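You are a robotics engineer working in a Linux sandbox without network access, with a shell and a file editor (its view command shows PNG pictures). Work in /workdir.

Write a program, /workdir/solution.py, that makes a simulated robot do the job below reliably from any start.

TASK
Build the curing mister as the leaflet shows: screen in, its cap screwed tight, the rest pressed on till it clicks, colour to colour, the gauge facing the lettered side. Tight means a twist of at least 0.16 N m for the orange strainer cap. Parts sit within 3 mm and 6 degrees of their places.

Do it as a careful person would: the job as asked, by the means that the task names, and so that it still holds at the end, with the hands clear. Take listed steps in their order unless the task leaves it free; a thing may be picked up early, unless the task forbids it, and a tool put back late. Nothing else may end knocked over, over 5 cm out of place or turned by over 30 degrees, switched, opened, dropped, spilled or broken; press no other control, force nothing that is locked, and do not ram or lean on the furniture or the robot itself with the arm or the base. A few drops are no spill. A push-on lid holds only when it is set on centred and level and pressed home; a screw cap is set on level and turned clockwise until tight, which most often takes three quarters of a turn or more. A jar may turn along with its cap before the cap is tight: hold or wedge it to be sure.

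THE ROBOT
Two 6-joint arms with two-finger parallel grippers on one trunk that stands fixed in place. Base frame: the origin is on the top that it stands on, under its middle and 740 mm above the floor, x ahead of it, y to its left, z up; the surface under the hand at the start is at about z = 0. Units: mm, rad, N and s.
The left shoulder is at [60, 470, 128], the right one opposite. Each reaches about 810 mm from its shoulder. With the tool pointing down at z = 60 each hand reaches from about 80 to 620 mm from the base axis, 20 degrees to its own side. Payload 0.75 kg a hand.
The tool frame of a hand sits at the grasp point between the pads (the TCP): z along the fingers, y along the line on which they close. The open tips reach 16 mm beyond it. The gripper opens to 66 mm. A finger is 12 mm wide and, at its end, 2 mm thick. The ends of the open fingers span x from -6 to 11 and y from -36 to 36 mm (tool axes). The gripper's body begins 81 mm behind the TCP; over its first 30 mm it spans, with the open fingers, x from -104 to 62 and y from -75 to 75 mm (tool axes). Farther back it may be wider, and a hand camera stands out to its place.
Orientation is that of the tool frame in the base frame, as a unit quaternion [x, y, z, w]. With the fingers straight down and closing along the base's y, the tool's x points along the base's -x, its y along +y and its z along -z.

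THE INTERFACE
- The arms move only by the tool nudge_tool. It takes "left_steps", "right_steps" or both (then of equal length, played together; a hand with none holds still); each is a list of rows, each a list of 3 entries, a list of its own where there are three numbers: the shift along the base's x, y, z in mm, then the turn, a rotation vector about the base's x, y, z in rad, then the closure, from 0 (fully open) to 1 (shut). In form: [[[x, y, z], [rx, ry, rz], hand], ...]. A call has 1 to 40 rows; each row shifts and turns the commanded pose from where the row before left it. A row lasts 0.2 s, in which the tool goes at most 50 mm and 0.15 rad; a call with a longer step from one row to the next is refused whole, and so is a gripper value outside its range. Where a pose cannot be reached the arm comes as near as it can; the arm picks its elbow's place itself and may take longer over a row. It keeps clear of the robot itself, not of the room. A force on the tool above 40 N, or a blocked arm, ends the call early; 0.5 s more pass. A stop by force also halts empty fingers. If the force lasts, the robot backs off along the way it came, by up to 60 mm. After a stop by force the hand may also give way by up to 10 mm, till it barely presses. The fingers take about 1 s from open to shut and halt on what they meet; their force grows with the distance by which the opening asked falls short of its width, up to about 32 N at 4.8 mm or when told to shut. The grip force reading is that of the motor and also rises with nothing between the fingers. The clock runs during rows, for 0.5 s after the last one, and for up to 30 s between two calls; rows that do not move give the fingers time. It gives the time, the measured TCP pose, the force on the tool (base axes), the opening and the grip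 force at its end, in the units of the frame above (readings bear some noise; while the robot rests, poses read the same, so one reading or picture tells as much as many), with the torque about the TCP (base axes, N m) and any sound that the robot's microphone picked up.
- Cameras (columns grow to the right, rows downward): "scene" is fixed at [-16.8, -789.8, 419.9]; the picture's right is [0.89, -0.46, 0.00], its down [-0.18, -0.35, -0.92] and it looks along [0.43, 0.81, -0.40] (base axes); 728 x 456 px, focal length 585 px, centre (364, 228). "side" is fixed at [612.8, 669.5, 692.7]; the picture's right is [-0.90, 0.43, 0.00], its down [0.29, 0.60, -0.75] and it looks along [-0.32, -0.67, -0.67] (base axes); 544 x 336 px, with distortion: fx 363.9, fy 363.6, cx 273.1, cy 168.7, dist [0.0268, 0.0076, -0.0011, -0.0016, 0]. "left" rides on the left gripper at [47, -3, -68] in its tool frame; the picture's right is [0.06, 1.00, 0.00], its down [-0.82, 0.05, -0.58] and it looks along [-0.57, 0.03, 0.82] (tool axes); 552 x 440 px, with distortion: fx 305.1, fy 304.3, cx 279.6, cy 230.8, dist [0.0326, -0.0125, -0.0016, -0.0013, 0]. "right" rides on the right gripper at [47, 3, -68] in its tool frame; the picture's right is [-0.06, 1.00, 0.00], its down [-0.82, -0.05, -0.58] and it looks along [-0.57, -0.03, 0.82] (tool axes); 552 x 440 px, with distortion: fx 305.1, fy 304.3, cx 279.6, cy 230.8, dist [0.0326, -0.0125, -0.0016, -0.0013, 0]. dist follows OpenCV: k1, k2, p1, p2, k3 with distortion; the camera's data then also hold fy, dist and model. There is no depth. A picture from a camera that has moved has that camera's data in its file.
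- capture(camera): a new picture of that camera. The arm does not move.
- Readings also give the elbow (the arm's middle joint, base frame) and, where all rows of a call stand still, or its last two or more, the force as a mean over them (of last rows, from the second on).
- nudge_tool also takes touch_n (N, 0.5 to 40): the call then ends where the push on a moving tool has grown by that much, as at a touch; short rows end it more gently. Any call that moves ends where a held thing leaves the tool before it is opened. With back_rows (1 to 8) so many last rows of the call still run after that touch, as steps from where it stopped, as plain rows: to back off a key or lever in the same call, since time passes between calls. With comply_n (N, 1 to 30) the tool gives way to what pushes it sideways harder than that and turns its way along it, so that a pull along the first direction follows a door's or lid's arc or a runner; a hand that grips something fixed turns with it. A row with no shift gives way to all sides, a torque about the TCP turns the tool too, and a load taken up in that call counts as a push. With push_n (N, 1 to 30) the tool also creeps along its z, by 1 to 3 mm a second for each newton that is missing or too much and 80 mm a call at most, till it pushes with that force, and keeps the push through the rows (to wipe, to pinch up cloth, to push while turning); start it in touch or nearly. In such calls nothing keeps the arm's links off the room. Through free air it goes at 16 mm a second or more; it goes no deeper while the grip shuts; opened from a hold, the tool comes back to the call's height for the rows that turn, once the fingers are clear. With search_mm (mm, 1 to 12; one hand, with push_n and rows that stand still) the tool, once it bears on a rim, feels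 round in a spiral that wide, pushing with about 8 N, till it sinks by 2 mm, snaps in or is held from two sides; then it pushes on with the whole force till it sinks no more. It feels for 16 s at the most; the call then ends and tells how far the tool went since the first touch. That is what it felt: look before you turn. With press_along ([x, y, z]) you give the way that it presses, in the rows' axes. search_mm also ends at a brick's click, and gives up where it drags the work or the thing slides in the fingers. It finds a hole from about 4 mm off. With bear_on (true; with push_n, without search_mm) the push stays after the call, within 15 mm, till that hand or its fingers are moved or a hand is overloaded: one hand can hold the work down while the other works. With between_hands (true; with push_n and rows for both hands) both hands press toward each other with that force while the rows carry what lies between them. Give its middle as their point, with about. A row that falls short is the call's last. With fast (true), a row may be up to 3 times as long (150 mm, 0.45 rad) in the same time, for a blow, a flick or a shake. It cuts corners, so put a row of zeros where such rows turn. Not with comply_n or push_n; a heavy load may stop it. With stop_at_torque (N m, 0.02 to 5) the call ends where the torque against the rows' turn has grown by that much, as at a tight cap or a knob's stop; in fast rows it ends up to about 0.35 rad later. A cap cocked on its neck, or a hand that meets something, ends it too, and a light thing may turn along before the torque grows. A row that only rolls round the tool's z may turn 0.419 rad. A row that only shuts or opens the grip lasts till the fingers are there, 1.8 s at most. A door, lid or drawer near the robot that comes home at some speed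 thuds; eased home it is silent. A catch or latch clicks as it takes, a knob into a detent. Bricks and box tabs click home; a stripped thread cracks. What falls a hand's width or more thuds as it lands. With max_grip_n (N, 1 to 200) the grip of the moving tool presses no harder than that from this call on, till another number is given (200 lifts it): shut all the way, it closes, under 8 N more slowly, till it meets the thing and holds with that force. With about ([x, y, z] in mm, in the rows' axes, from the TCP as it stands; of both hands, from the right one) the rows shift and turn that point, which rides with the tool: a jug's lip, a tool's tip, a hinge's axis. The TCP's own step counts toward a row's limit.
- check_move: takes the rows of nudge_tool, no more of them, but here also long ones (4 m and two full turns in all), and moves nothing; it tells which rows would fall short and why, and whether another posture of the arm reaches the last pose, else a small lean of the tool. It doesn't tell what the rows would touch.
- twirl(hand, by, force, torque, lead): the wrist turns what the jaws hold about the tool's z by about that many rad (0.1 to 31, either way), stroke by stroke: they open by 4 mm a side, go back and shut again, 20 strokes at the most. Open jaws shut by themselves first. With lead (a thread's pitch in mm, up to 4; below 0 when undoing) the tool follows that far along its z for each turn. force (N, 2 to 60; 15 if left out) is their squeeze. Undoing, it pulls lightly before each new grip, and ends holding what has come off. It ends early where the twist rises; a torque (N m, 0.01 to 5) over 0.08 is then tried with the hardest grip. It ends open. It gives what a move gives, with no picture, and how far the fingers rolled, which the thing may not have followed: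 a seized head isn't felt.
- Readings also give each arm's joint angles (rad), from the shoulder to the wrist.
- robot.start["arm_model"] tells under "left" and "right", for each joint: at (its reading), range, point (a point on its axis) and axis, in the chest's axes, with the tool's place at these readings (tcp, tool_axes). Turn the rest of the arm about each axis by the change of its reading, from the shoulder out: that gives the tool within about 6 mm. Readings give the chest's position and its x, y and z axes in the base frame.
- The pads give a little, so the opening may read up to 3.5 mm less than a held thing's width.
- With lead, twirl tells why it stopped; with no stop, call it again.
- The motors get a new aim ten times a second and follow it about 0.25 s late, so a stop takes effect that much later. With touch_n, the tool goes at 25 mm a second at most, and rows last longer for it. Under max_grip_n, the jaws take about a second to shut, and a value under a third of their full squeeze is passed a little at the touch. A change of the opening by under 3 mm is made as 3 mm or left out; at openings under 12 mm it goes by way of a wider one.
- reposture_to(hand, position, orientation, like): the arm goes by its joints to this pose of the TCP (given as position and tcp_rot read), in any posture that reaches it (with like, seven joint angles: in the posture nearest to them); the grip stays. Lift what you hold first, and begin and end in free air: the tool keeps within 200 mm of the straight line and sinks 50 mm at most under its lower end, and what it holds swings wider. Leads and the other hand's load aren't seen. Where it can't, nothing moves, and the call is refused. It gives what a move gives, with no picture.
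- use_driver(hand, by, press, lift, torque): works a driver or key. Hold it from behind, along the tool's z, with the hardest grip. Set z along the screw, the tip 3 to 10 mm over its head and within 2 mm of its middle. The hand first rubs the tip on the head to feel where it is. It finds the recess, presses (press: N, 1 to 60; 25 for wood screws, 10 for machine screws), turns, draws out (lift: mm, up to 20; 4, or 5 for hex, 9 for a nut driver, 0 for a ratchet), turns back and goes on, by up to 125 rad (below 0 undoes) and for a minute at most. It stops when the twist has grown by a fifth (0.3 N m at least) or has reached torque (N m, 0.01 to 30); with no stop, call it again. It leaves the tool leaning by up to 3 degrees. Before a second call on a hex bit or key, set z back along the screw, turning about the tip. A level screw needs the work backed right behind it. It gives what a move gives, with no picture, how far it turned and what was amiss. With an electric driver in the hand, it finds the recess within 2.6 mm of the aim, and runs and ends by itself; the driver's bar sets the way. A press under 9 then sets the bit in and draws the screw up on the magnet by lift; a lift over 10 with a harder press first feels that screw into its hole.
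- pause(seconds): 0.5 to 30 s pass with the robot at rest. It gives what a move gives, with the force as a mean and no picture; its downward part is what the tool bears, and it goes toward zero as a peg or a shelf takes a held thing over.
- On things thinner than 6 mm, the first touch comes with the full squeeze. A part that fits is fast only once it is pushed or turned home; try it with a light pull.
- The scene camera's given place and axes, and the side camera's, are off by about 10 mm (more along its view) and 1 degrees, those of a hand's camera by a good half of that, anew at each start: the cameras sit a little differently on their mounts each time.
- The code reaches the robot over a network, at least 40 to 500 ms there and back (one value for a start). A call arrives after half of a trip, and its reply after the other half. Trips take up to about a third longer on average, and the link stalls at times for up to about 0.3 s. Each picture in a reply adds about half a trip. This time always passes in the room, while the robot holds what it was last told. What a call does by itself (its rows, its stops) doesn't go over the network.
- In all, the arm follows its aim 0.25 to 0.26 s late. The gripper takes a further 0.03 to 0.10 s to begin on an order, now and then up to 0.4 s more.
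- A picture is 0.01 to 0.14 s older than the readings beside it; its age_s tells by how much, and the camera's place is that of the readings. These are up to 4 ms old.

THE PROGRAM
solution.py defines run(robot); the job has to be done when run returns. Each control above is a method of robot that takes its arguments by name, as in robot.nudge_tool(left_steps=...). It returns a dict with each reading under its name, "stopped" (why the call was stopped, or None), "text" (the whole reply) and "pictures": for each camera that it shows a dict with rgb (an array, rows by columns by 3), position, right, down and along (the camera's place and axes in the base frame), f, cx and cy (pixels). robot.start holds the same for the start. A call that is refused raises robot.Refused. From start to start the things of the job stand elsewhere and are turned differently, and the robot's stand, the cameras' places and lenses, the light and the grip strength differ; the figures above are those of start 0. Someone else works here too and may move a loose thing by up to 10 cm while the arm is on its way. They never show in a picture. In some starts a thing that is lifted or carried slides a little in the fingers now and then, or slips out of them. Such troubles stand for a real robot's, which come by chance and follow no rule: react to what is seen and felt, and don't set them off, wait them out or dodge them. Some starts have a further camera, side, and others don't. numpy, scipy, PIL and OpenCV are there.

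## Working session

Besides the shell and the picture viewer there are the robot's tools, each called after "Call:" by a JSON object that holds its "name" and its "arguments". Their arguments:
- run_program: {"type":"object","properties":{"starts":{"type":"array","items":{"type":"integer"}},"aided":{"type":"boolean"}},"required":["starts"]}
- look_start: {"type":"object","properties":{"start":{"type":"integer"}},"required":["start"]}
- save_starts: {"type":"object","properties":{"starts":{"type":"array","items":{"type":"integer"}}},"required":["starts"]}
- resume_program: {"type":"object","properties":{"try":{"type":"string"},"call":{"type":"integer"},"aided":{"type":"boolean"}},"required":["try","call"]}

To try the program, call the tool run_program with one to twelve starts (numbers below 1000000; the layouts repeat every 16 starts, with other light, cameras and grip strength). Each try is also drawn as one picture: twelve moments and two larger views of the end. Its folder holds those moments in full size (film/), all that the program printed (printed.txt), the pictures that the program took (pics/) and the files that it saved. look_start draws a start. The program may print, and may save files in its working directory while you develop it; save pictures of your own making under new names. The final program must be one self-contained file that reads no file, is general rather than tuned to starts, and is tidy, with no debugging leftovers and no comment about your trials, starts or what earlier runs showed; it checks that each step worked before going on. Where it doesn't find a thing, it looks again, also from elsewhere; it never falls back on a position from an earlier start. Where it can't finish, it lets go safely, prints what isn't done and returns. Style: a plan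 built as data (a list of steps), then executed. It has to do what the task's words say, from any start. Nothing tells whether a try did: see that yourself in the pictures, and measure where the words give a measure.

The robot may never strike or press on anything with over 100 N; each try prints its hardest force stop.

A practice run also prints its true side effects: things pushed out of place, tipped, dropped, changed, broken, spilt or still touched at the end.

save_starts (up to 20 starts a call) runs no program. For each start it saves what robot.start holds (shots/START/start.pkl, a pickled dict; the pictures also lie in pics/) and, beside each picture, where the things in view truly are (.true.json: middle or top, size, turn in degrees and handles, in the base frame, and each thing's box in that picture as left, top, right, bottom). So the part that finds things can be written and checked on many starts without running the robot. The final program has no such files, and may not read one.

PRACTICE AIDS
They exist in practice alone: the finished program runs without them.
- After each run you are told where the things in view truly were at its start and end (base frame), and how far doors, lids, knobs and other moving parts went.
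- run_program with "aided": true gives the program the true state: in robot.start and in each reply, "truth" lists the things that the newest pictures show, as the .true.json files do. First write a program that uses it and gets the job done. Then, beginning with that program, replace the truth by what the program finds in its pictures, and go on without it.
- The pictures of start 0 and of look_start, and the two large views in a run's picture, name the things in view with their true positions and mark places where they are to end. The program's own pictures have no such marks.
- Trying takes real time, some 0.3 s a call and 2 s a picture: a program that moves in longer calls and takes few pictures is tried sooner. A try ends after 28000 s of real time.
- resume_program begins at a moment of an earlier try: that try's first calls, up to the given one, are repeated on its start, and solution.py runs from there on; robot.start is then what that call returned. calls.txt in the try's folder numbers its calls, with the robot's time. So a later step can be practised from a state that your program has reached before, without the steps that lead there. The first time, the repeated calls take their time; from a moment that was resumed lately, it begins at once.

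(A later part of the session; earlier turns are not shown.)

```bash
cd /workdir; cat src/35_vision.py src/38_room.py
```

```text
COLOUR_LOW, COLOUR_STEP, COLOUR_CELLS = np.array([-1.1, -1.8, -2.0]), np.array([0.025, 0.025, 0.125]), (104, 104, 30)


def colour_cells(features):
    cells = ((features - COLOUR_LOW.astype(np.float32)) / COLOUR_STEP.astype(np.float32)).astype(np.int32)
    return np.ravel_multi_index(np.moveaxis(cells, -1, 0), COLOUR_CELLS, mode="clip")


def colour_tables():
    """Per colour cell: how common it is, and the evidence for each material. The last cell is 'unseen'."""
    grid = COLOUR_LOW + COLOUR_STEP * (np.indices(COLOUR_CELLS).reshape(3, -1).T + 0.5)
    density = np.zeros((len(grid), len(MATERIALS)), np.float32)
    for material, weight, mean, (aa, ba, bb, ca, cb, cc) in COLOURS:
        root = np.array([[aa, 0, 0], [ba, bb, 0], [ca, cb, cc]])
        distance = norm((grid - mean) @ np.linalg.inv(root).T) ** 2
        density[:, MATERIALS.index(material)] += weight / (aa * bb * cc) * (1 + distance / 12) ** -7.5
    shares = np.where(np.isin(MATERIALS, ["other", "wood"]), 1, 0.02).astype(np.float32)
    overall = density @ shares + 0.01
    evidence = np.clip(np.log(density / (overall[:, None] - density * (shares == 1)) + 1e-9) / 2, -1, 1)
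    return np.log(overall), np.pad(evidence, ((0, 1), (0, 0)))


COMMONNESS, EVIDENCE = colour_tables()
UNSEEN = len(COMMONNESS)


class View:
    """An undistorted hand-camera picture, with the camera's pose and the fingers that block it."""

    def __init__(self, picture):
        self.focal = np.array([picture["f"], picture.get("fy", picture["f"])])
        self.centre = np.array([picture["cx"], picture["cy"]])
        self.size = np.array(picture["rgb"].shape[1::-1])
        matrix = np.array([[self.focal[0], 0, self.centre[0]], [0, self.focal[1], self.centre[1]], [0, 0, 1]])
        maps = cv2.initUndistortRectifyMap(matrix, np.array(picture.get("dist", np.zeros(5)), float), None, matrix,
                                           tuple(self.size.tolist()), cv2.CV_32FC1)
        self.rgb = cv2.remap(picture["rgb"].astype(np.float32), *maps, cv2.INTER_LINEAR, borderMode=cv2.BORDER_REPLICATE)
        left, _, right = np.linalg.svd(np.c_[picture["right"], picture["down"], picture["along"]])
        self.reported = self.camera = frame(left @ right, picture["position"])
        self.blockers = []

    def pixels(self, points):
        """Where points given in the camera's frame appear."""
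        return points[..., :2] / np.maximum(points[..., 2:], 1) * self.focal + self.centre

    def rays(self, pixels):
        return unit(np.concatenate([(pixels - self.centre) / self.focal, np.ones(pixels.shape[:-1] + (1,))], -1))

    def shows(self, pixels, margin=6):
        return ((pixels > margin) & (pixels < self.size - 1 - margin)).all(-1)

    def sample(self, pixels):
        return cv2.remap(self.rgb, pixels.astype(np.float32), None, cv2.INTER_LINEAR, borderMode=cv2.BORDER_REPLICATE)

    def silhouette(self, scene, grow):
        """Mask of the pixels covered by [(shape, pose in the camera's frame)]."""
        mask = np.zeros(self.rgb.shape[:2], np.uint8)
        for shape, pose in scene:
            for corners in shape.convex_pieces:
                points = apply(pose, corners)
                if points[:, 2].max() > 10:
                    pixels = np.clip(self.pixels(points), -9000, 9000).round().astype(np.int32)
                    cv2.fillConvexPoly(mask, cv2.convexHull(pixels), 1)
        return cv2.dilate(mask, np.ones((2 * grow + 1,) * 2, np.uint8)) > 0

    def colours(self, hidden):
        """Each pixel's two log colour ratios, less the picture's cast, and log brightness against its surroundings."""
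        rgb = cv2.GaussianBlur(self.rgb, (0, 0), 0.7) + np.float32(10)
        grey = rgb.mean(2)
        small = np.where(hidden, np.median(grey[~hidden]), grey)[4::8, 4::8].clip(0, 255).astype(np.uint8)
        window = int(np.clip(8 * self.focal[0] / max(self.camera[2, 3], 1), 6, 24)) * 2 + 1
        around = cv2.resize(cv2.medianBlur(small, window).astype(np.float32), grey.shape[::-1])
        features = np.log(np.dstack([rgb[..., 0] / rgb[..., 1], rgb[..., 2] / rgb[..., 1], grey / around]))
        some = features[::11, ::11][~hidden[::11, ::11]]
        casts = np.stack(np.meshgrid(*[np.arange(-7, 8) * 0.02] * 2, [0.0]), -1).reshape(-1, 1, 3)
        fits = COMMONNESS[colour_cells(some - casts)].mean(1) - (norm(casts[:, 0]) / 0.2) ** 2
        return features - casts[fits.argmax(), 0].astype(np.float32)

    @cached_property
    def cells(self):
        hidden = self.silhouette(self.blockers, 3)
        cells = colour_cells(self.colours(hidden))
        cells[hidden] = cells[[0, -1]] = cells[:, [0, -1]] = UNSEEN
        return cells

    def cells_at(self, pixels, cells=None):
        column, row = np.moveaxis(np.clip(pixels + 0.5, 0, self.size - 1).astype(np.int32), -1, 0)
        return (self.cells if cells is None else cells)[row, column]


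def agreement(shape, poses, view, cells=None):
    """For each pose: the seen area of the shape (mm^2) and that area weighted by colour evidence."""
    points, normals, areas, materials = shape.skin
    poses = inv(view.camera) @ poses
    points, normals = apply(poses, points), rotate(poses, normals)
    seen = view.cells_at(view.pixels(points), cells)
    areas = areas * np.maximum(-(points * normals).sum(-1) / norm(points), 0) * (seen != UNSEEN)
    return areas.sum(-1), (areas * EVIDENCE[seen, materials]).sum(-1)


def visible_edges(view, scene):
    """Edge points of scene[0] that part two materials: points, outward image normals, inner material."""
    shape, pose = scene[0]
    points, ways = shape.outline(inv(pose)[:3, 3])
    placed = apply(pose, points)
    keep = view.shows(view.pixels(placed)) & (placed[:, 2] > 15)
    points, placed, pixels = points[keep], placed[keep], view.pixels(placed[keep])
    normals = unit(view.pixels(placed + 0.1 * rotate(pose, ways[keep])) - pixels)[:, ::-1] * [1, -1]
    rays = view.rays(np.vstack([pixels + normals * offset for offset in (0, -0.4, 0.4, -2, 2)]))
    depth, material, item = (values.reshape(5, -1) for values in cast(scene, rays))
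    keep = ((depth[0] > norm(placed) - 0.5) & (material[1] != material[2])
            & (material[1] == material[3]) & (material[2] == material[4]))
    flip = (item[1] != 0) & (item[2] == 0)
    normals[flip] *= -1
    return points[keep], normals[keep], np.where(flip, material[2], material[1])[keep]


def find_edges(view, pixels, normals, inner, reach):
    """Offset along each normal to the likeliest edge, and its weight."""
    offsets = np.arange(-reach - 2.5, reach + 2.51, 0.5)
    line = pixels[:, None] + normals[:, None] * offsets[:, None]
    profile = sum(view.sample(line + side * normals[:, None, ::-1] * [1, -1]) for side in (-1, 0, 1)) / 3
    logs = np.log(profile + 12)
    logs -= 0.7 * logs.mean(2, keepdims=True)
    strength, contrast = norm(profile[:, 7:-3] - profile[:, 3:-7]), norm(logs[:, 7:-3] - logs[:, 3:-7])
    evidence = EVIDENCE[view.cells_at(line), inner[:, None]]
    peaks = np.zeros(strength.shape, bool)
    peaks[:, 1:-1] = (strength[:, 1:-1] >= strength[:, 2:]) & (strength[:, 1:-1] > strength[:, :-2])
    offsets = offsets[5:-5]
    score = (peaks * np.minimum(contrast, 0.3) * np.exp(-0.5 * (offsets / reach) ** 2)
             * np.exp(0.5 * (evidence[:, :-10] - evidence[:, 10:])))
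    rows, best = np.arange(len(pixels)), np.clip(score.argmax(1), 1, len(offsets) - 2)
    before, top, after = (strength[rows, best + step] for step in (-1, 0, 1))
    fine = np.clip(0.5 * (before - after) / (before - 2 * top + after - 1e-9), -1, 1)
    return offsets[best] + 0.5 * fine, (score[rows, best] > 0.04) * np.minimum(top / 20, 1)


def edge_rows(view, points, normals, pivot):
    """How far each edge point moves along its normal (px) per step about the pivot; all in the camera's frame."""
    scaled = normals * view.focal / points[:, 2:]
    rows = np.c_[scaled, -(scaled * points[:, :2]).sum(1) / points[:, 2]]
    return np.c_[rows, np.cross(points - pivot, rows)]


def stiffness(spread, axes=np.eye(4)):
    """Information matrix of a pose from its spreads (3 in mm, 3 in degrees) along the given axes."""
    both = np.kron(np.eye(2), axes[:3, :3])
    return both @ np.diag((np.array(spread) * [1, 1, 1, DEG, DEG, DEG]) ** -2.0) @ both.T


@dataclass
class Fit:
    pose: np.ndarray
    information: np.ndarray
    support: float
    count: int


def fit_edges(shape, pose, views, prior, others=(), reaches=(5, 3, 2), anchor=None, play=0.01):
    """Refines a pose on the edges in the views.

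    The prior ties it to the anchor, the others may hide it, and each view may be off by `play` pixels.
    """
    anchor, slips = pose if anchor is None else anchor, np.zeros(2 * len(views))
    ties = np.diag(np.r_[np.zeros(6), np.full(len(slips), play ** -2.0)])
    ties[:6, :6] = prior
    for reach in reaches:
        matches = []
        for index, view in enumerate(views):
            to_camera = inv(view.camera)
            scene = [(thing, to_camera @ place) for thing, place in [(shape, pose), *others]] + view.blockers
            points, normals, inner = visible_edges(view, scene)
            if len(points):
                pixels = view.pixels(apply(scene[0][1], points)) + slips[2 * index:][:2]
                offsets, weights = find_edges(view, pixels, normals, inner, reach)
                matches.append((view, points, normals, np.kron(np.eye(len(views))[index], normals),
                                pixels + normals * offsets[:, None], weights))
        if not matches:
            return Fit(pose, np.zeros((6, 6)), 0.0, 0)
        weights = np.concatenate([match[-1] for match in matches])
        for _ in range(4):
            rows, misses = [], []
            for view, points, normals, slip_rows, found, _ in matches:
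                seen = inv(view.camera) @ pose
                placed = apply(seen, points)
                own_rows = edge_rows(view, placed, normals, seen[:3, 3]).reshape(-1, 3) @ view.camera[:3, :3].T
                rows.append(np.hstack([own_rows.reshape(-1, 6), slip_rows]))
                misses.append(((found - view.pixels(placed)) * normals).sum(1) - slip_rows @ slips)
            rows, misses = np.vstack(rows), np.concatenate(misses)
            weighted = rows.T * weights / (1 + (misses / max(0.5, reach / 4)) ** 2)
            step = np.linalg.solve(weighted @ rows + ties, weighted @ misses + ties @ np.r_[between(pose, anchor), -slips])
            pose, slips = moved(pose, step[:6]), slips + step[6:]
    return Fit(pose, (weighted @ rows)[:6, :6], np.mean((weights > 0.4) & (abs(misses) < 1)), len(misses))


def finger_edges(view, tool, width):
    """The fingers' outline: points in the tool frame, their pixels and outward image normals."""
    points, ways = finger_outline(width)
    pixels = view.pixels(apply(tool, points))
    return points, pixels, unit(view.pixels(apply(tool, points + 0.1 * ways)) - pixels)[..., ::-1] * [1, -1]


def fit_mount(views, widths, mount):
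    """The camera's pose in the tool frame, from the dark fingers' outlines; None if they aren't found."""
    start = inv(mount)
    grid = np.stack(np.meshgrid(np.arange(-18, 19, 2), np.arange(-18, 19, 2), np.arange(-27, 28, 3)), -1).reshape(-1, 3)
    tools, scores = shift(*grid.T) @ start, 0
    for view, width in zip(views, widths):
        _, pixels, normals = finger_edges(view, tools, width)
        inside, outside = (view.sample(pixels + side * normals).mean(2) for side in (-5, 5))
        scores += (np.clip(np.log((outside + 8) / (inside + 8)), 0, 0.7) * (inside < 80) * view.shows(pixels)).sum(1)
    tool, prior = tools[scores.argmax()], stiffness((4, 4, 7, 0.7, 0.7, 0.7))
    for reach in (9, 6, 4, 3, 2, 2):
        lines = []
        for view, width in zip(views, widths):
            points, pixels, normals = finger_edges(view, tool, width)
            offsets = np.arange(-reach - 1, reach + 1.01, 0.25)
            grey = view.sample(pixels[:, None] + normals[:, None] * offsets[:, None]).mean(2)
            rise = (grey[:, 8:] - grey[:, :-8]) * (grey[:, :-8] < grey.min(1, keepdims=True) * 2 + 40)
            keep = view.shows(pixels, 8) & (rise.max(1) > 10)
            found = pixels + normals * offsets[4:-4][rise.argmax(1), None]
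            lines.append((view, points[keep], normals[keep], found[keep]))
        for _ in range(6):
            rows = np.vstack([edge_rows(view, apply(tool, points), normals, tool[:3, 3]) for view, points, normals, _ in lines])
            misses = np.concatenate([((found - view.pixels(apply(tool, points))) * normals).sum(1)
                                     for view, points, normals, found in lines])
            weighted = rows.T / (max(0.4, reach / 5) ** 2 + misses ** 2)
            tool = moved(tool, np.linalg.solve(weighted @ rows + prior, weighted @ misses + prior @ between(tool, start)))
    return inv(tool) if np.sum(abs(misses) < 0.7) > 70 * len(views) else None
# ---------------------------------------------------------------- the room, as obstacles

def solid(pose, half, radius=0.0):
    """A box with these half sizes, widened in x and y by a radius; without width that is a cylinder."""
    return np.r_[inv(pose)[:3].ravel(), half, radius]


def frame_along(axis, position):
    across = unit(np.cross([0.3, 0.5, 0.81], axis))
    return frame(np.c_[across, np.cross(axis, across), axis], position)


def cylinders(shape, pose):
    """Solids that enclose the shape's cones."""
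    return [solid(pose @ frame_along(piece[3:6], piece[:3] + piece[3:6] * piece[6] / 2), (0, 0, piece[6] / 2), piece[7:9].max())
            for piece in shape.cones]


def distances(solids, points):
    """Signed distance from each point to each solid."""
    solids = solids.astype(np.float32)
    x, y, z = (abs(points.astype(np.float32) @ solids[:, 4 * i:4 * i + 3].T + solids[:, 4 * i + 3]) - solids[:, 12 + i]
               for i in range(3))
    across = np.hypot(np.maximum(x, 0), np.maximum(y, 0)) + np.minimum(np.maximum(x, y), 0) - solids[:, 15]
    return np.hypot(np.maximum(across, 0), np.maximum(z, 0)) + np.minimum(np.maximum(across, z), 0)


def clearance(solids, centres, radii, enough=30.0):
    """For each set of spheres, its distance from the solids, counted up to `enough`."""
    solids, least = np.array(solids), np.full(len(centres), enough)
    for group in np.array_split(np.arange(len(radii)), -(-len(radii) // 8)):
        points = centres[:, group]
        middle = points.mean(1)
        extent = (norm(points - middle[:, None]) + radii[group]).max(1)
        near = distances(solids, middle) < (extent + least)[:, None]
        for index in np.nonzero(near.any(0))[0]:
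            rows = near[:, index]
            gaps = distances(solids[index:index + 1], points[rows].reshape(-1, 3)).reshape(-1, len(group)) - radii[group]
            least[rows] = np.minimum(least[rows], gaps.min(1))
    return least


def gripper_spheres(width):
    """Rows of centre and radius in the tool frame: the fingers, and the rest with some margin."""
    fingers, rest = [], [(53, 0, -82, 15), (38, 0, -97, 15), (20, 0, -85, 17), (-20, 0, -85, 17), (-7, 0, -120, 40),
                         (-7, 0, -155, 42), (0, 0, -195, 44), (0, 0, -225, 42), (-50, 0, -122, 21)]
    for side in (-1, 1):
        for back in (1.2, 5, 10, 17, 26, 37, 50):
            radius = min(10, 1 + 0.22 * back)
            fingers += [(x, side * (width / 2 + PAD_SLOPE * back + radius), FINGER_TIP - back, radius)
                        for x in np.linspace(-2.5 - 0.365 * back + 0.7 * radius, 7.4 + 0.22 * back - 0.7 * radius, 3)]
        rest += [(x, side * (width / 2 + 18), -62, 16) for x in (-13, 12)] + [(-97, side * 10, -122, 21), (-75, side * 10, -110, 21)]
        rest += [(x, side * y, -85, 19) for x in (-8, 8) for y in (14, 39, 64)]
    return np.array(fingers), np.array(rest, float)


def shape_spheres(shape, pose):
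    """Spheres that roughly fill the shape."""
    rows = []
    for piece in shape.cones:
        radius, length = piece[7:9].max(), piece[6]
        inset = min(0.6 * radius, length / 2)
        for height in np.linspace(inset, length - inset, int((length - 2 * inset) / radius + 1.9)) if length > 5 else ():
            rows.append([*apply(pose, piece[:3] + piece[3:6] * height), radius])
    return np.array(rows)


class Room:
    """What is known of the things on the table."""

    def __init__(self, calibration):
        self.calibration, self.parts = calibration, make_parts()
        self.board, self.assembly = None, block_shape()

    @property
    def block(self):
        return self.calibration.block

    def seat(self, part, block=None):
        return (self.block if block is None else block) @ shift(*part.seat)

    def set_fitted(self, part, fitted):
        part.fitted, part.pose = fitted, None
        self.assembly = block_shape([other for other in self.parts.values() if other.fitted])

    def loose(self, but=None):
        return [part for part in self.parts.values() if part.pose is not None and part is not but]

    def scene(self, near, but=None):
        """The things that can hide what is at a point."""
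        return [(self.assembly, self.block)] * bool(norm(self.block[:3, 3] - near) < 300) + [
            (part.shape, part.pose) for part in self.loose(but) if norm(part.middle() - near) < 60 + part.length]

    def floors(self):
        board = [] if self.board is None else [solid(self.board @ shift(z=-BOARD_TOP), (*BOARD_HALF, BOARD_TOP))]
        return [solid(shift(z=-50), (3000, 3000, 50))] + board

    def things(self, but=None):
        """The robot's fixed parts and all that has been found, with room for what has not."""
        found = [solid(shift(z=50), (0, 0, 55), 55), solid(shift(-20, 20, 400), (0, 0, 400), 65)]
        for side in SIDES.values():
            foot = shift(*shoulder(side)[:2])
            found += [solid(foot, (0, 0, 22), 108), solid(foot, (0, 0, 330), 75)]
        if self.board is None:
            return found + [solid(shift(450), (350, 600, 140)), solid(shift(700), (130, 400, 310))]
        leaflet = self.board @ shift(180, 0, -BOARD_TOP) @ turn(Y, 30 * DEG) @ shift(40, 0, 150)
        found += [solid(leaflet, (43, 218, 165)), solid(self.board @ shift(450), (70, 2000, 2000)),
                  solid(self.block @ shift(z=-13), (*BLOCK_HALF, 13))]
        unseen = [part.length for part in self.parts.values() if part.pose is None and not (part.fitted or part.held)]
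        found += [solid(self.board @ shift(*peg), (0, 0, max(unseen + [12])), 5 + 6 * bool(unseen)) for peg in PEGS]
        return found + cylinders(self.assembly, self.block) + [
            piece for part in self.loose(but) for piece in cylinders(part.shape, part.pose)]

    def beyond_board(self, points):
        """How far the points are outside the board's outline; negative inside."""
        return (abs(apply(inv(self.board), points)[..., :2]) - BOARD_HALF).max(-1)

    def beyond_block(self, points):
        return (abs(apply(inv(self.block), points)[..., :2]) - BLOCK_HALF).max(-1)

    def ground(self, points):
        return np.where(self.beyond_block(points) < 0, BLOCK_TOP, BOARD_TOP * (self.beyond_board(points) < 0))

    def gap(self, part, poses):
        """How far the part hovers over what it would rest on."""
        cones = part.shape.cones
        ends = apply(poses, np.vstack([cones[:, :3] + cones[:, 3:6] * cones[:, 6:7] * share for share in (0, 0.5, 1)]))
        radii = np.r_[cones[:, 7], cones[:, 7:9].mean(1), cones[:, 8]]
        slants = np.tile(norm(rotate(poses, cones[:, 3:6])[..., :2]), 3)
        return (ends[..., 2] - radii * slants - self.ground(ends)).min(-1)

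    def in_work_area(self, points):
        """True around the board, off the robot's feet and the leaflet."""
        x, y = np.moveaxis(apply(inv(self.board), points)[..., :2], -1, 0)
        feet = np.minimum(*[norm(points[..., :2] - shoulder(side)[:2]) for side in SIDES.values()])
        return ((self.beyond_board(points) < 190) & (feet > 105) & (norm(points[..., :2]) > 50)
                & ~((x > 182) & (abs(y) < 212)))
```

```bash
cd /workdir; cat src/40_search.py src/45_calibration.py src/50_arm.py
```

```text
# ---------------------------------------------------------------- finding things in pictures

def resting_poses(part, states):
    """Poses from rows of: middle x, y, z, heading, tilt, roll."""
    x, y, z, yaw, tilt, roll = states.T
    return shift(x, y, z) @ turn(Z, yaw) @ turn(Y, tilt) @ turn(Z, roll) @ shift(z=-part.length / 2)


def level_poses(states):
    return shift(*states.T[:3]) @ turn(Z, states[:, 3])


def colour_patches(view, cells, material, smallest, largest):
    """Pixel lists of the connected patches of a material's colour whose area (mm^2) is plausible."""
    evidence = EVIDENCE[cells, MATERIALS.index(material)]
    mask = cv2.morphologyEx((evidence > 0.3).astype(np.uint8), cv2.MORPH_OPEN, np.ones((3, 3), np.uint8))
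    count, labels, stats, centres = cv2.connectedComponentsWithStats(mask)
    falls = -rotate(view.camera, view.rays(centres))[:, 2]
    areas = stats[:, cv2.CC_STAT_AREA] * ((view.camera[2, 3] - 25) / np.maximum(falls, 0.01) / view.focal[0]) ** 2
    return [np.argwhere(labels[top:top + height, left:left + width] == label)[:, ::-1] + [left, top]
            for label, (left, top, width, height, _) in enumerate(stats)
            if label and falls[label] > 0.3 and smallest < areas[label] < largest]


def lay_over(view, patch, shape, material, poses):
    """The x and y shifts that put the material, or a piece of it, roughly onto the patch."""
    points, _, _, materials = shape.skin
    pieces = shape.cones[shape.cones[:, 9] == MATERIALS.index(material)]
    centres = np.vstack([pieces[:, :3] + pieces[:, 3:6] * pieces[:, 6:7] / 2, points[materials == MATERIALS.index(material)].mean(0)])
    points = apply(poses, RANDOM.choice(centres, len(poses))[:, None])[:, 0]
    share = RANDOM.random((len(poses), 1)) ** 2
    rays = rotate(view.camera, view.rays(share * RANDOM.choice(patch, len(poses)) + (1 - share) * patch.mean(0)))
    eye = view.camera[:3, 3]
    return (eye + rays * ((points[:, 2] - eye[2]) / rays[:, 2])[:, None] - points)[:, :2]


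def climb(states, score, jitter, apart, keep, least=3, tries=30):
    """Random local search; returns the best few states that differ by more than `apart`."""
    for spread in (1.0, 0.6, 0.35, 0.2, 0.0):
        scores, best = score(states), []
        while len(best) < keep and np.isfinite(scores).any():
            best.append(states[scores.argmax()])
            steps = states - best[-1]
            steps[:, 3:] = wrap(steps[:, 3:])
            scores[(abs(steps) < apart).all(1)] = -np.inf
        states = np.repeat(best, tries, axis=0)
        states = np.vstack([best, states + RANDOM.normal(size=states.shape) * jitter * spread])
        keep = max(least, keep - 1)
    return np.array(best)


def search_block(shape, view, others):
    """The best fit of the block anywhere in the view."""
    seeds = []
    for patch in sorted(colour_patches(view, view.cells, "block", 1500, 1e5), key=len)[-3:]:
        states = np.c_[np.zeros((200, 2)), np.full(200, BLOCK_TOP), RANDOM.uniform(-np.pi, np.pi, 200)]
        states[:, :2] = lay_over(view, patch, shape, "block", level_poses(states))
        seeds.append(states)
    if not seeds:
        return Fit(np.eye(4), np.zeros((6, 6)), 0.0, 0)
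    best = climb(np.vstack(seeds), lambda states: agreement(shape, level_poses(states), view)[1],
                 [14, 14, 0, 0.12], [25, 25, 1, 0.4], keep=7)
    guesses = [pose @ turn(Z, angle) for pose in level_poses(best)[:2] for angle in (0, np.pi)]
    return max((fit_edges(shape, guess, [view], stiffness((15, 15, 15, 4, 4, 4)), others, (12, 8, 5, 3, 2, 2))
                for guess in guesses), key=lambda fit: fit.support * np.sqrt(fit.count))


def search_board(views, block, assembly):
    """The fit of the board that lies under the block, with its pegs on the far side."""
    masked = [without(view, [(assembly, block)], 3) for view in views]
    states = np.r_[block[:2, 3], BOARD_TOP, 0] + RANDOM.uniform(-1, 1, (150, 4)) * [120, 250, 0, 0.15]
    best = climb(states, lambda states: sum(agreement(BOARD, level_poses(states), *seen)[1] for seen in zip(views, masked)),
                 [25, 40, 0, 0.05], [20, 20, 1, 0.1], keep=3, least=1)
    return fit_edges(BOARD, level_poses(best)[0], views, stiffness((20, 20, 0.01, 0.001, 0.001, 3)), [(assembly, block)], (20, 12, 8, 5))


def without(view, scene, grow, cells=None):
    """The view's colour cells, less those that the scene explains."""
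    mask = view.silhouette([(shape, inv(view.camera) @ pose) for shape, pose in scene], grow)
    return np.where(mask, UNSEEN, view.cells if cells is None else cells)


def halo(part, poses, view, cells):
    """Evidence for the part's colour just outside of it, which speaks for a larger thing."""
    points, normals, areas, materials = (values[::2] for values in part.shape.skin)
    poses = inv(view.camera) @ poses
    points, normals = apply(poses, points + 3.5 * normals), rotate(poses, normals)
    sideways = abs((points * normals).sum(-1)) < 0.3 * norm(points)
    evidence = EVIDENCE[view.cells_at(view.pixels(points), cells), materials]
    return (2 * areas * sideways * np.maximum(evidence, 0)).sum(-1)


def search_part(room, part, views, masked, allowed):
    """For each way of resting, the poses that match the colours best; `allowed` vets the middle's place."""
    def score(states):
        poses, total = resting_poses(part, states), np.zeros(len(states))
        for view, cells in zip(views, masked):
            shown = view.shows(view.pixels(apply(inv(view.camera), states[:, :3])), -20)
            if shown.any():
                total[shown] += agreement(part.shape, poses[shown], view, cells)[1] - halo(part, poses[shown], view, cells)
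        return np.where(allowed(states[:, :3]), total - 0.1 * abs(total) * (room.gap(part, poses) / 4) ** 2, -1e9)

    def seeds(tilt, count):
        found = [np.zeros((0, 6))]
        for view, colour, patch in patches:
            states = np.c_[np.zeros((count, 2)), np.full(count, 20.0), RANDOM.uniform(-np.pi, np.pi, count),
                           np.full(count, tilt), RANDOM.choice([-90, 90], count) * DEG]
            for _ in range(2):
                states[:, :2] += lay_over(view, patch, part.shape, colour, resting_poses(part, states))
                states[:, 2] -= room.gap(part, resting_poses(part, states)) * RANDOM.choice([1, 1, 1, 0.5], count)
            found.append(states[allowed(states[:, :3])])
        return np.vstack(found)

    def nearly_allowed(view, patch):
        ray, eye = rotate(view.camera, view.rays(patch.mean(0))), view.camera[:3, 3]
        return allowed(eye + ray * (20 - eye[2]) / ray[2] + RANDOM.normal(size=(30, 3)) * [part.length / 3, part.length / 3, 0]).any()

    patches = [(view, colour, patch) for view, cells in zip(views, masked) for colour in part.colours
               for patch in colour_patches(view, cells, colour, 40, 6000) if nearly_allowed(view, patch)]
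    spin = 0 if part.round else 0.3
    stances = [(part.lying, 40, [4, 4, 2.5, 0.3, 0.1, 0], 6, 3), (0, 8 if part.round else 24, [4, 4, 2, spin, 0, 0], 3, 2)]
    stances += [(np.pi, 8, [4, 4, 2, 0, 0, 0], 2, 1)] * part.stands_on_head
    guesses = []
    for tilt, count, jitter, keep, least in stances:
        states = seeds(tilt, count)
        if tilt == 0 and len(states) and part.round:
            on_pegs = np.c_[apply(room.board, np.c_[PEGS, [part.length / 2] * len(PEGS)]), np.zeros((len(PEGS), 3))]
            states = np.vstack([states, on_pegs])
        if len(states):
            best = climb(states, score, jitter, [9, 9, 30, 0.9 if jitter[3] else 9, 0.7, 9 if part.round else 1], keep, least, 24)
            guesses += list(zip(score(best), resting_poses(part, best)))
    top = max([value for value, _ in guesses], default=0)
    return [pose for value, pose in guesses if value > min(0.4 * top, top - 300)]


def turned_over(part, pose):
    return pose @ shift(z=part.length) @ turn(Y, np.pi)


def socket_shows(part, pose, views):
    """Positive where the end at the part's origin shows a dark bore, negative where it is plainly closed."""
    angles = np.linspace(0, 2 * np.pi, 24, endpoint=False)
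    ring = np.c_[np.cos(angles), np.sin(angles), np.zeros(24)]
    circles, total = np.array([0.55 * part.bore * ring, (part.bore + part.grips[0][1]) / 2 * ring]), 0.0
    for view in views:
        seen = inv(view.camera) @ pose
        facing, pixels = unit(seen[:3, 3]) @ seen[:3, 2], view.pixels(apply(seen, circles))
        if facing > 0.3 and (view.cells_at(pixels) != UNSEEN).all():
            inside, around = np.log(np.median(view.sample(pixels).mean(2), axis=1) + 8)
            total += (facing - 0.2) * min(around - inside - 0.13, 0.2)
    return total


def resting_prior(part, pose):
    """How firmly a fit is tied to the pose in which the part rests."""
    if abs(pose[2, 2]) > 0.8:
        return stiffness((5, 5, 2, 0.5, 0.5, 30))
    return stiffness((5, 5, 2, 0.5, 4, 20), turn(Z, heading(pose[:, 2])))


def judge(room, part, guess, views, masked, reaches=(8, 5, 3, 2)):
    """How well the guess fits, from 0 to 1, once it is refined in the views that show it best; and its new pose."""
    seen = np.array([agreement(part.shape, guess, *pair) for pair in zip(views, masked)])
    worth = seen[:, 0] / norm(np.array([view.camera[:3, 3] for view in views]) - guess[:3, 3]) ** 2
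    chosen = [index for index in np.argsort(worth)[-3:] if worth[index] > 0.25 * worth.max()]
    fit = fit_edges(part.shape, guess, [views[index] for index in chosen], resting_prior(part, guess),
                    room.scene(guess[:3, 3], part), reaches, play=0.8 if len(chosen) > 1 else 0.01)
    area, colour = sum((np.array(agreement(part.shape, fit.pose, views[index], masked[index])) for index in chosen), np.zeros(2))
    return fit.support * min(1, fit.count / 40) * (0.7 + 0.3 * colour / max(area, 1)), fit.pose


def locate(room, parts, views, allowed, on_block=False):
    """The merit and pose of those parts that are found in the views, at places that allowed(part, points) admits."""
    def match(part):
        guesses = search_part(room, part, views, masked, lambda points: allowed(part, points))
        return max([judge(room, part, guess, views, masked) for guess in guesses], key=lambda result: result[0], default=(0, None))

    known = [(Shape(room.assembly.cones) if on_block else room.assembly, room.block)]
    known += [(part.shape, part.pose) for part in room.loose() if part not in parts]
    masked = [without(view, known, 4) for view in views]
    matches, found = {part: match(part) for part in parts}, {}
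    while matches:
        part = max(matches, key=lambda part: matches[part][0] + 0.002 * part.length)
        merit, pose = matches.pop(part)
        if merit > 0.4:
            if part.bore:
                pose = max((pose, turned_over(part, pose)), key=lambda way: socket_shows(part, way, views) + 0.01 * way[2, 2])
            found[part] = merit, pose
            masked = [without(view, [(part.shape, pose)], 4, cells) for view, cells in zip(views, masked)]
            for other, (_, place) in matches.items():
                if place is not None and distances(np.array(cylinders(part.shape, pose)), other.middle(place)[None]).min() < 12:
                    matches[other] = match(other)
    return found


def find_in_hand(part, grasp, view, others):
    """The fit of a held part, looked for around the pose in the tool frame that it should have."""
    def slid(states):
        x, _, z, pitch = states.T
        return view.tool @ shift(x + PAD[0], 0, z + PAD[2]) @ turn(Y, pitch) @ shift(*-PAD) @ grasp

    prior = stiffness((4, 0.6, 4, 1.5, 8, 1.5 if part.round else 3), view.tool)
    fits = [fit_edges(part.shape, view.tool @ grasp, [view], prior, others, (14, 9, 5, 3, 2, 2))]
    if fits[0].support < 0.75:
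        states = RANDOM.normal(size=(300, 4)) * [5, 0, 5, 0.3]
        best = climb(states, lambda states: agreement(part.shape, slid(states), view)[1] - halo(part, slid(states), view, None),
                     [2, 0, 2, 0.1], [4, 1, 4, 0.15], keep=4)
        fits += [fit_edges(part.shape, guess, [view], prior, others, (9, 5, 3, 2, 2)) for guess in slid(best)]
    return max(fits, key=lambda fit: fit.support * min(1, fit.count / 40) + 0.05 * (fit is fits[0]))
# ---------------------------------------------------------------- hand-eye calibration

class Calibration:
    """A Kalman filter over each arm's joint offsets and tool offset, and the block's pose."""

    ARM = {"left": 0, "right": 12}
    BLOCK_AT = 24
    TOOL_OFFSET = np.array([0.0, 0, 0, 0, 0, 0])
    ARM_SPREAD = np.r_[[1.5 * DEG] * 6, [1.5] * 3, [0.3 * DEG] * 3]

    def __init__(self):
        self.state = np.zeros(30)
        self.covariance = np.diag(np.r_[self.ARM_SPREAD, self.ARM_SPREAD, np.ones(6)] ** 2)
        self.block_guess = np.eye(4)

    def _correction(self, hand, state):
        values = state[self.ARM[hand]:][:12]
        return values[:6], moved(np.eye(4), values[6:] + self.TOOL_OFFSET)

    def true_tool(self, hand, reading, state=None):
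        """Where the fingers are when the tool's pose reads as given."""
        offsets, tool_offset = self._correction(hand, self.state if state is None else state)
        joints = inverse(SIDES[hand], reading)
        return forward(SIDES[hand], joints + offsets) @ inv(forward(SIDES[hand], joints)) @ reading @ tool_offset

    def tool_at(self, hand, joints):
        offsets, tool_offset = self._correction(hand, self.state)
        return forward(SIDES[hand], joints + offsets) @ tool_offset

    def joints_for(self, hand, tool):
        """The joint readings at which the fingers are at the given pose."""
        offsets, tool_offset = self._correction(hand, self.state)
        return inverse(SIDES[hand], tool @ inv(tool_offset)) - offsets

    @property
    def block(self):
        return moved(self.block_guess, self.state[self.BLOCK_AT:])

    def restart_block(self, pose):
        self.block_guess = shift(pose[0, 3], pose[1, 3], BLOCK_TOP) @ turn(Z, heading(pose[:, 0]))
        self.state[self.BLOCK_AT:] = self.covariance[self.BLOCK_AT:] = self.covariance[:, self.BLOCK_AT:] = 0
        self.covariance[self.BLOCK_AT:, self.BLOCK_AT:] = np.diag([30, 30, 0.3, 0.05 * DEG, 0.05 * DEG, 10 * DEG]) ** 2

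    def loosen_block(self):
        """Allows for the block having been nudged."""
        self.covariance[self.BLOCK_AT:, self.BLOCK_AT:] += np.diag([1, 1, 0, 0, 0, 0.4 * DEG]) ** 2

    def observe(self, hand, reading, tool, fit):
        """Takes in a fit of the block made with the tool taken to be at `tool`; False if it is implausible."""
        in_tool = inv(tool) @ fit.pose

        def miss(state):
            return between(moved(self.block_guess, state[self.BLOCK_AT:]), self.true_tool(hand, reading, state) @ in_tool)

        lever = np.eye(6)
        lever[:3, 3:] = np.cross(np.eye(3), fit.pose[:3, 3] - tool[:3, 3]).T
        noise = (1.5 * np.linalg.inv(fit.information + 1e-6 * np.eye(6))
                 + lever @ np.linalg.inv(stiffness((0.4, 0.4, 0.4, 0.15, 0.15, 0.15))) @ lever.T)
        state = self.state
        for _ in range(3):
            now = miss(state)
            slopes = np.array([miss(state + step) - now for step in 1e-5 * np.eye(30)]).T / 1e-5
            surprise = slopes @ (state - self.state) - now
            weight = np.linalg.inv(slopes @ self.covariance @ slopes.T + noise)
            gain = self.covariance @ slopes.T @ weight
            state = self.state + gain @ surprise
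        self.surprise = surprise @ weight @ surprise
        if self.surprise > 60:
            return False
        self.state, self.covariance = state, self.covariance - gain @ slopes @ self.covariance
        return True
# ---------------------------------------------------------------- one arm

OPEN_WIDTH = 66.0
JOINT_STIFFNESS = np.array([125.0, 220, 400, 30, 37, 20])


class Lag:
    """A Kalman filter per joint for how far it trails its aim: an offset, and friction against its way."""

    def __init__(self, side):
        self.side, self.ways = side, np.zeros(6)
        self.state = np.tile([0.0, 1.0], (6, 1))
        self.covariance = np.tile(np.diag([0.3 * DEG, 0.15]) ** 2, (6, 1, 1))

    def usual(self, joints):
        """The usual sag and friction of the joints; the shoulder's grow with the reach."""
        reach = norm(links(self.side, joints)[1][:2, 3] - shoulder(self.side)[:2])
        return (np.array([0, 0.6 - 0.004 * reach, 0, 0, -0.2, 0]) * DEG,
                np.array([0.15, 0.25 + 0.0019 * reach, 0.3, 0.1, 0.15, 0.1]) * DEG)

    def expected(self, joints, ways):
        sag, friction = self.usual(joints)
        return sag + self.state[:, 0] + self.state[:, 1] * friction * ways

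    def learn(self, aim, joints, travel, slid):
        """Takes in where the joints that slid came to rest."""
        self.covariance[:, 0, 0] += (0.05 * DEG) ** 2 + (0.006 * norm(travel)) ** 2
        self.covariance[:, 1, 1] += (0.1 * norm(travel)) ** 2 * (self.covariance[:, 1, 1] < 0.02)
        surprise = aim - joints - self.expected(joints, self.ways)
        terms = np.c_[np.ones(6), self.usual(joints)[1] * self.ways] * (slid | (surprise * self.ways > 0))[:, None]
        spread = np.einsum("jab,jb->ja", self.covariance, terms)
        gain = spread / ((spread * terms).sum(1, keepdims=True) + (0.15 * DEG) ** 2)
        self.state += gain * surprise[:, None]
        self.covariance -= gain[:, :, None] * spread[:, None]


class Arm:
    """Moves one arm by its joints, making up for their friction, and takes its camera's pictures."""

    def __init__(self, robot, hand, calibration):
        self.robot, self.hand, self.side, self.calibration = robot, hand, SIDES[hand], calibration
        self.reply, self.heard, self.lag = robot.start, "", Lag(self.side)
        self.aim, self.closure = self.joints, 1 - self.width / OPEN_WIDTH
        self.mount = self.given_mount = inv(self.reading) @ View(robot.start["pictures"][hand]).reported
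        self.held = self.grasp = self.radius = None

    @property
    def reading(self):
        return frame(Rotation.from_quat(self.reply[self.hand + "_tcp_rot"]).as_matrix(), self.reply[self.hand + "_position"])

    @property
    def joints(self):
        return inverse(self.side, self.reading)

    @property
    def tool(self):
        return self.calibration.true_tool(self.hand, self.reading)

    @property
    def width(self):
        return self.reply[self.hand + "_width"]

    def joints_for(self, tool):
        return self.calibration.joints_for(self.hand, tool)

    def tool_at(self, joints):
        return self.calibration.tool_at(self.hand, joints)

    def take_aim(self):
        """Commands the pose that the arm is in, so that the aim is known."""
        self.aim = self.joints
        self.reply = self.robot.reposture_to(
            hand=self.hand, position=self.reply[self.hand + "_position"], orientation=self.reply[self.hand + "_tcp_rot"],
            like=self.reply[self.hand + "_joint angles"])

    def send(self, aims, **options):
        """Plays joint aims as rows, split where they are too long; False if the motion was cut short."""
        rows, pose = [], forward(self.side, self.aim)
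        for aim in aims:
            rates = np.c_[jacobian(self.side, self.aim) @ (aim - self.aim), jacobian(self.side, aim) @ (aim - self.aim)]
            count = int(max(norm(rates[:3].T).max() / 42, norm(rates[3:].T).max() / 0.125, abs(aim - self.aim).max() / 0.14)) + 1
            for target in forward(self.side, np.linspace(self.aim, aim, count + 1)[1:]):
                step, pose = between(pose, target), target
                pieces = int(max(norm(step[:3]) / 49, norm(step[3:]) / 0.148)) + 1
                rows += [[(step[:3] / pieces).tolist(), (step[3:] / pieces).tolist(), float(np.clip(self.closure, 0, 1))]] * pieces
            self.aim = aim
        for first in range(0, len(rows), 40):
            self.reply = self.robot.nudge_tool(**{self.hand + "_steps": rows[first:first + 40]}, **options)
            self.heard += str(self.reply.get("heard") or "")
            if self.reply["stopped"]:
                self.aim, self.lag.ways = self.joints, np.zeros(6)
                return False
        return True

    def follow(self, path, free=True, **options):
        """Goes through the joint readings given, leading each joint by its lag; free: nothing will be touched."""
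        start, ways, aims = self.joints, self.lag.ways, []
        turned_at, idle = start, (abs(np.array(path) - start) < 0.03 * DEG).all(0)
        for here, there in zip([start, *path], path):
            before, ways = ways, np.where(abs(there - here) > 0.03 * DEG, np.sign(there - here), ways)
            turned_at = np.where(ways != before, here, turned_at)
            if (ways != before)[:3].any() and abs(there - here).max() > 0.01:
                aims.append(here + self.lag.expected(here, ways))
            aims.append(there + self.lag.expected(there, ways))
        if not self.send(np.where(idle, self.aim, aims + aims[-1:]), **options):
            return False
        self.lag.ways = ways
        if free:
            self.lag.learn(self.aim, self.joints, self.joints - start, (self.joints - turned_at) * ways > 0.15 * DEG)
        return True

    def relax(self):
        """Takes the aim back to where the arm is, so that it no longer presses."""
        self.lag.ways = np.zeros(6)
        for _ in range(2):
            self.send([self.joints + self.lag.expected(self.joints, 0)] * 2)

    def straight(self, target, step=8.0, **options):
        start = self.tool
        way = between(start, target)
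        count = int(max(norm(way[:3]) / step, norm(way[3:]) / 0.08)) + 1
        return self.follow([self.joints_for(moved(start, way * share)) for share in np.arange(1, count + 1) / count], **options)

    def jacobian_at(self, point):
        """Motion of a point that rides with the tool, and the tool's turn, per turn of each joint."""
        rates = jacobian(self.side, self.joints)
        rates[:3] += np.cross(rates[3:].T, point - self.tool[:3, 3]).T
        return rates

    def fine_step(self, target, point):
        """Joint steps for a small, exact move of a point of the tool; the wrist stands in for big joints that would stick."""
        wanted = self.joints_for(target) - self.joints
        used = (wanted * self.lag.ways > 0.12 * DEG) | (abs(wanted) > np.array([0.3, 0.35, 0.4, -1, -1, -1]) * DEG)
        rates = self.jacobian_at(point) / np.array([0.15, 0.15, 1.0, DEG, DEG, DEG])[:, None]
        step = np.zeros(6)
        step[used] = np.linalg.lstsq(rates[:, used], rates @ wanted, rcond=None)[0]
        return step

    def settle(self, target, point, sideways, upward, tries=6, free=True):
        """Steers until the point, given where it is to be, is there within the tolerances (mm)."""
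        in_tool = apply(inv(target), point)
        for _ in range(tries):
            miss = point - apply(self.tool, in_tool)
            if norm(miss[:2]) < sideways and abs(miss[2]) < upward and norm(between(self.tool, target)[3:]) < 1.5 * DEG:
                return True
            self.follow([self.joints + self.fine_step(target, point - miss)], free)
        return False

    def wiggle_to(self, target, point, radius):
        """Goes slowly to a pose close by, while the wrist leads a point of the tool round in small circles."""
        angles = np.linspace(0, 6 * np.pi, 19)[1:]
        circles = np.c_[np.cos(angles), np.sin(angles)] * radius * np.minimum(angles, angles[-1] - angles).clip(0, 2)[:, None] / 2
        path = np.linspace(self.joints, self.joints + self.fine_step(target, point), 19)[1:]
        path[:, 3:5] += circles @ np.linalg.pinv(self.jacobian_at(point)[:2, 3:5], 0.2).T
        return self.follow(list(path), free=False)

    def wind_up(self, point, force):
        """How far beyond their places the joints must aim for a point of the tool to press down with a force."""
        return -force * self.jacobian_at(point)[2] / 1000 / JOINT_STIFFNESS

    def set_width(self, width, **options):
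        self.closure = 1 - width / OPEN_WIDTH
        self.send([self.aim], **options)

    def look(self):
        view = View(self.robot.capture(camera=self.hand)["pictures"][self.hand])
        view.hand, view.reading = self.hand, view.reported @ inv(self.given_mount)
        view.blockers = finger_scene(inv(self.mount), self.width)
        self.place_view(view)
        return view

    def place_view(self, view):
        view.tool = self.calibration.true_tool(self.hand, view.reading)
        view.camera = view.tool @ self.mount
```

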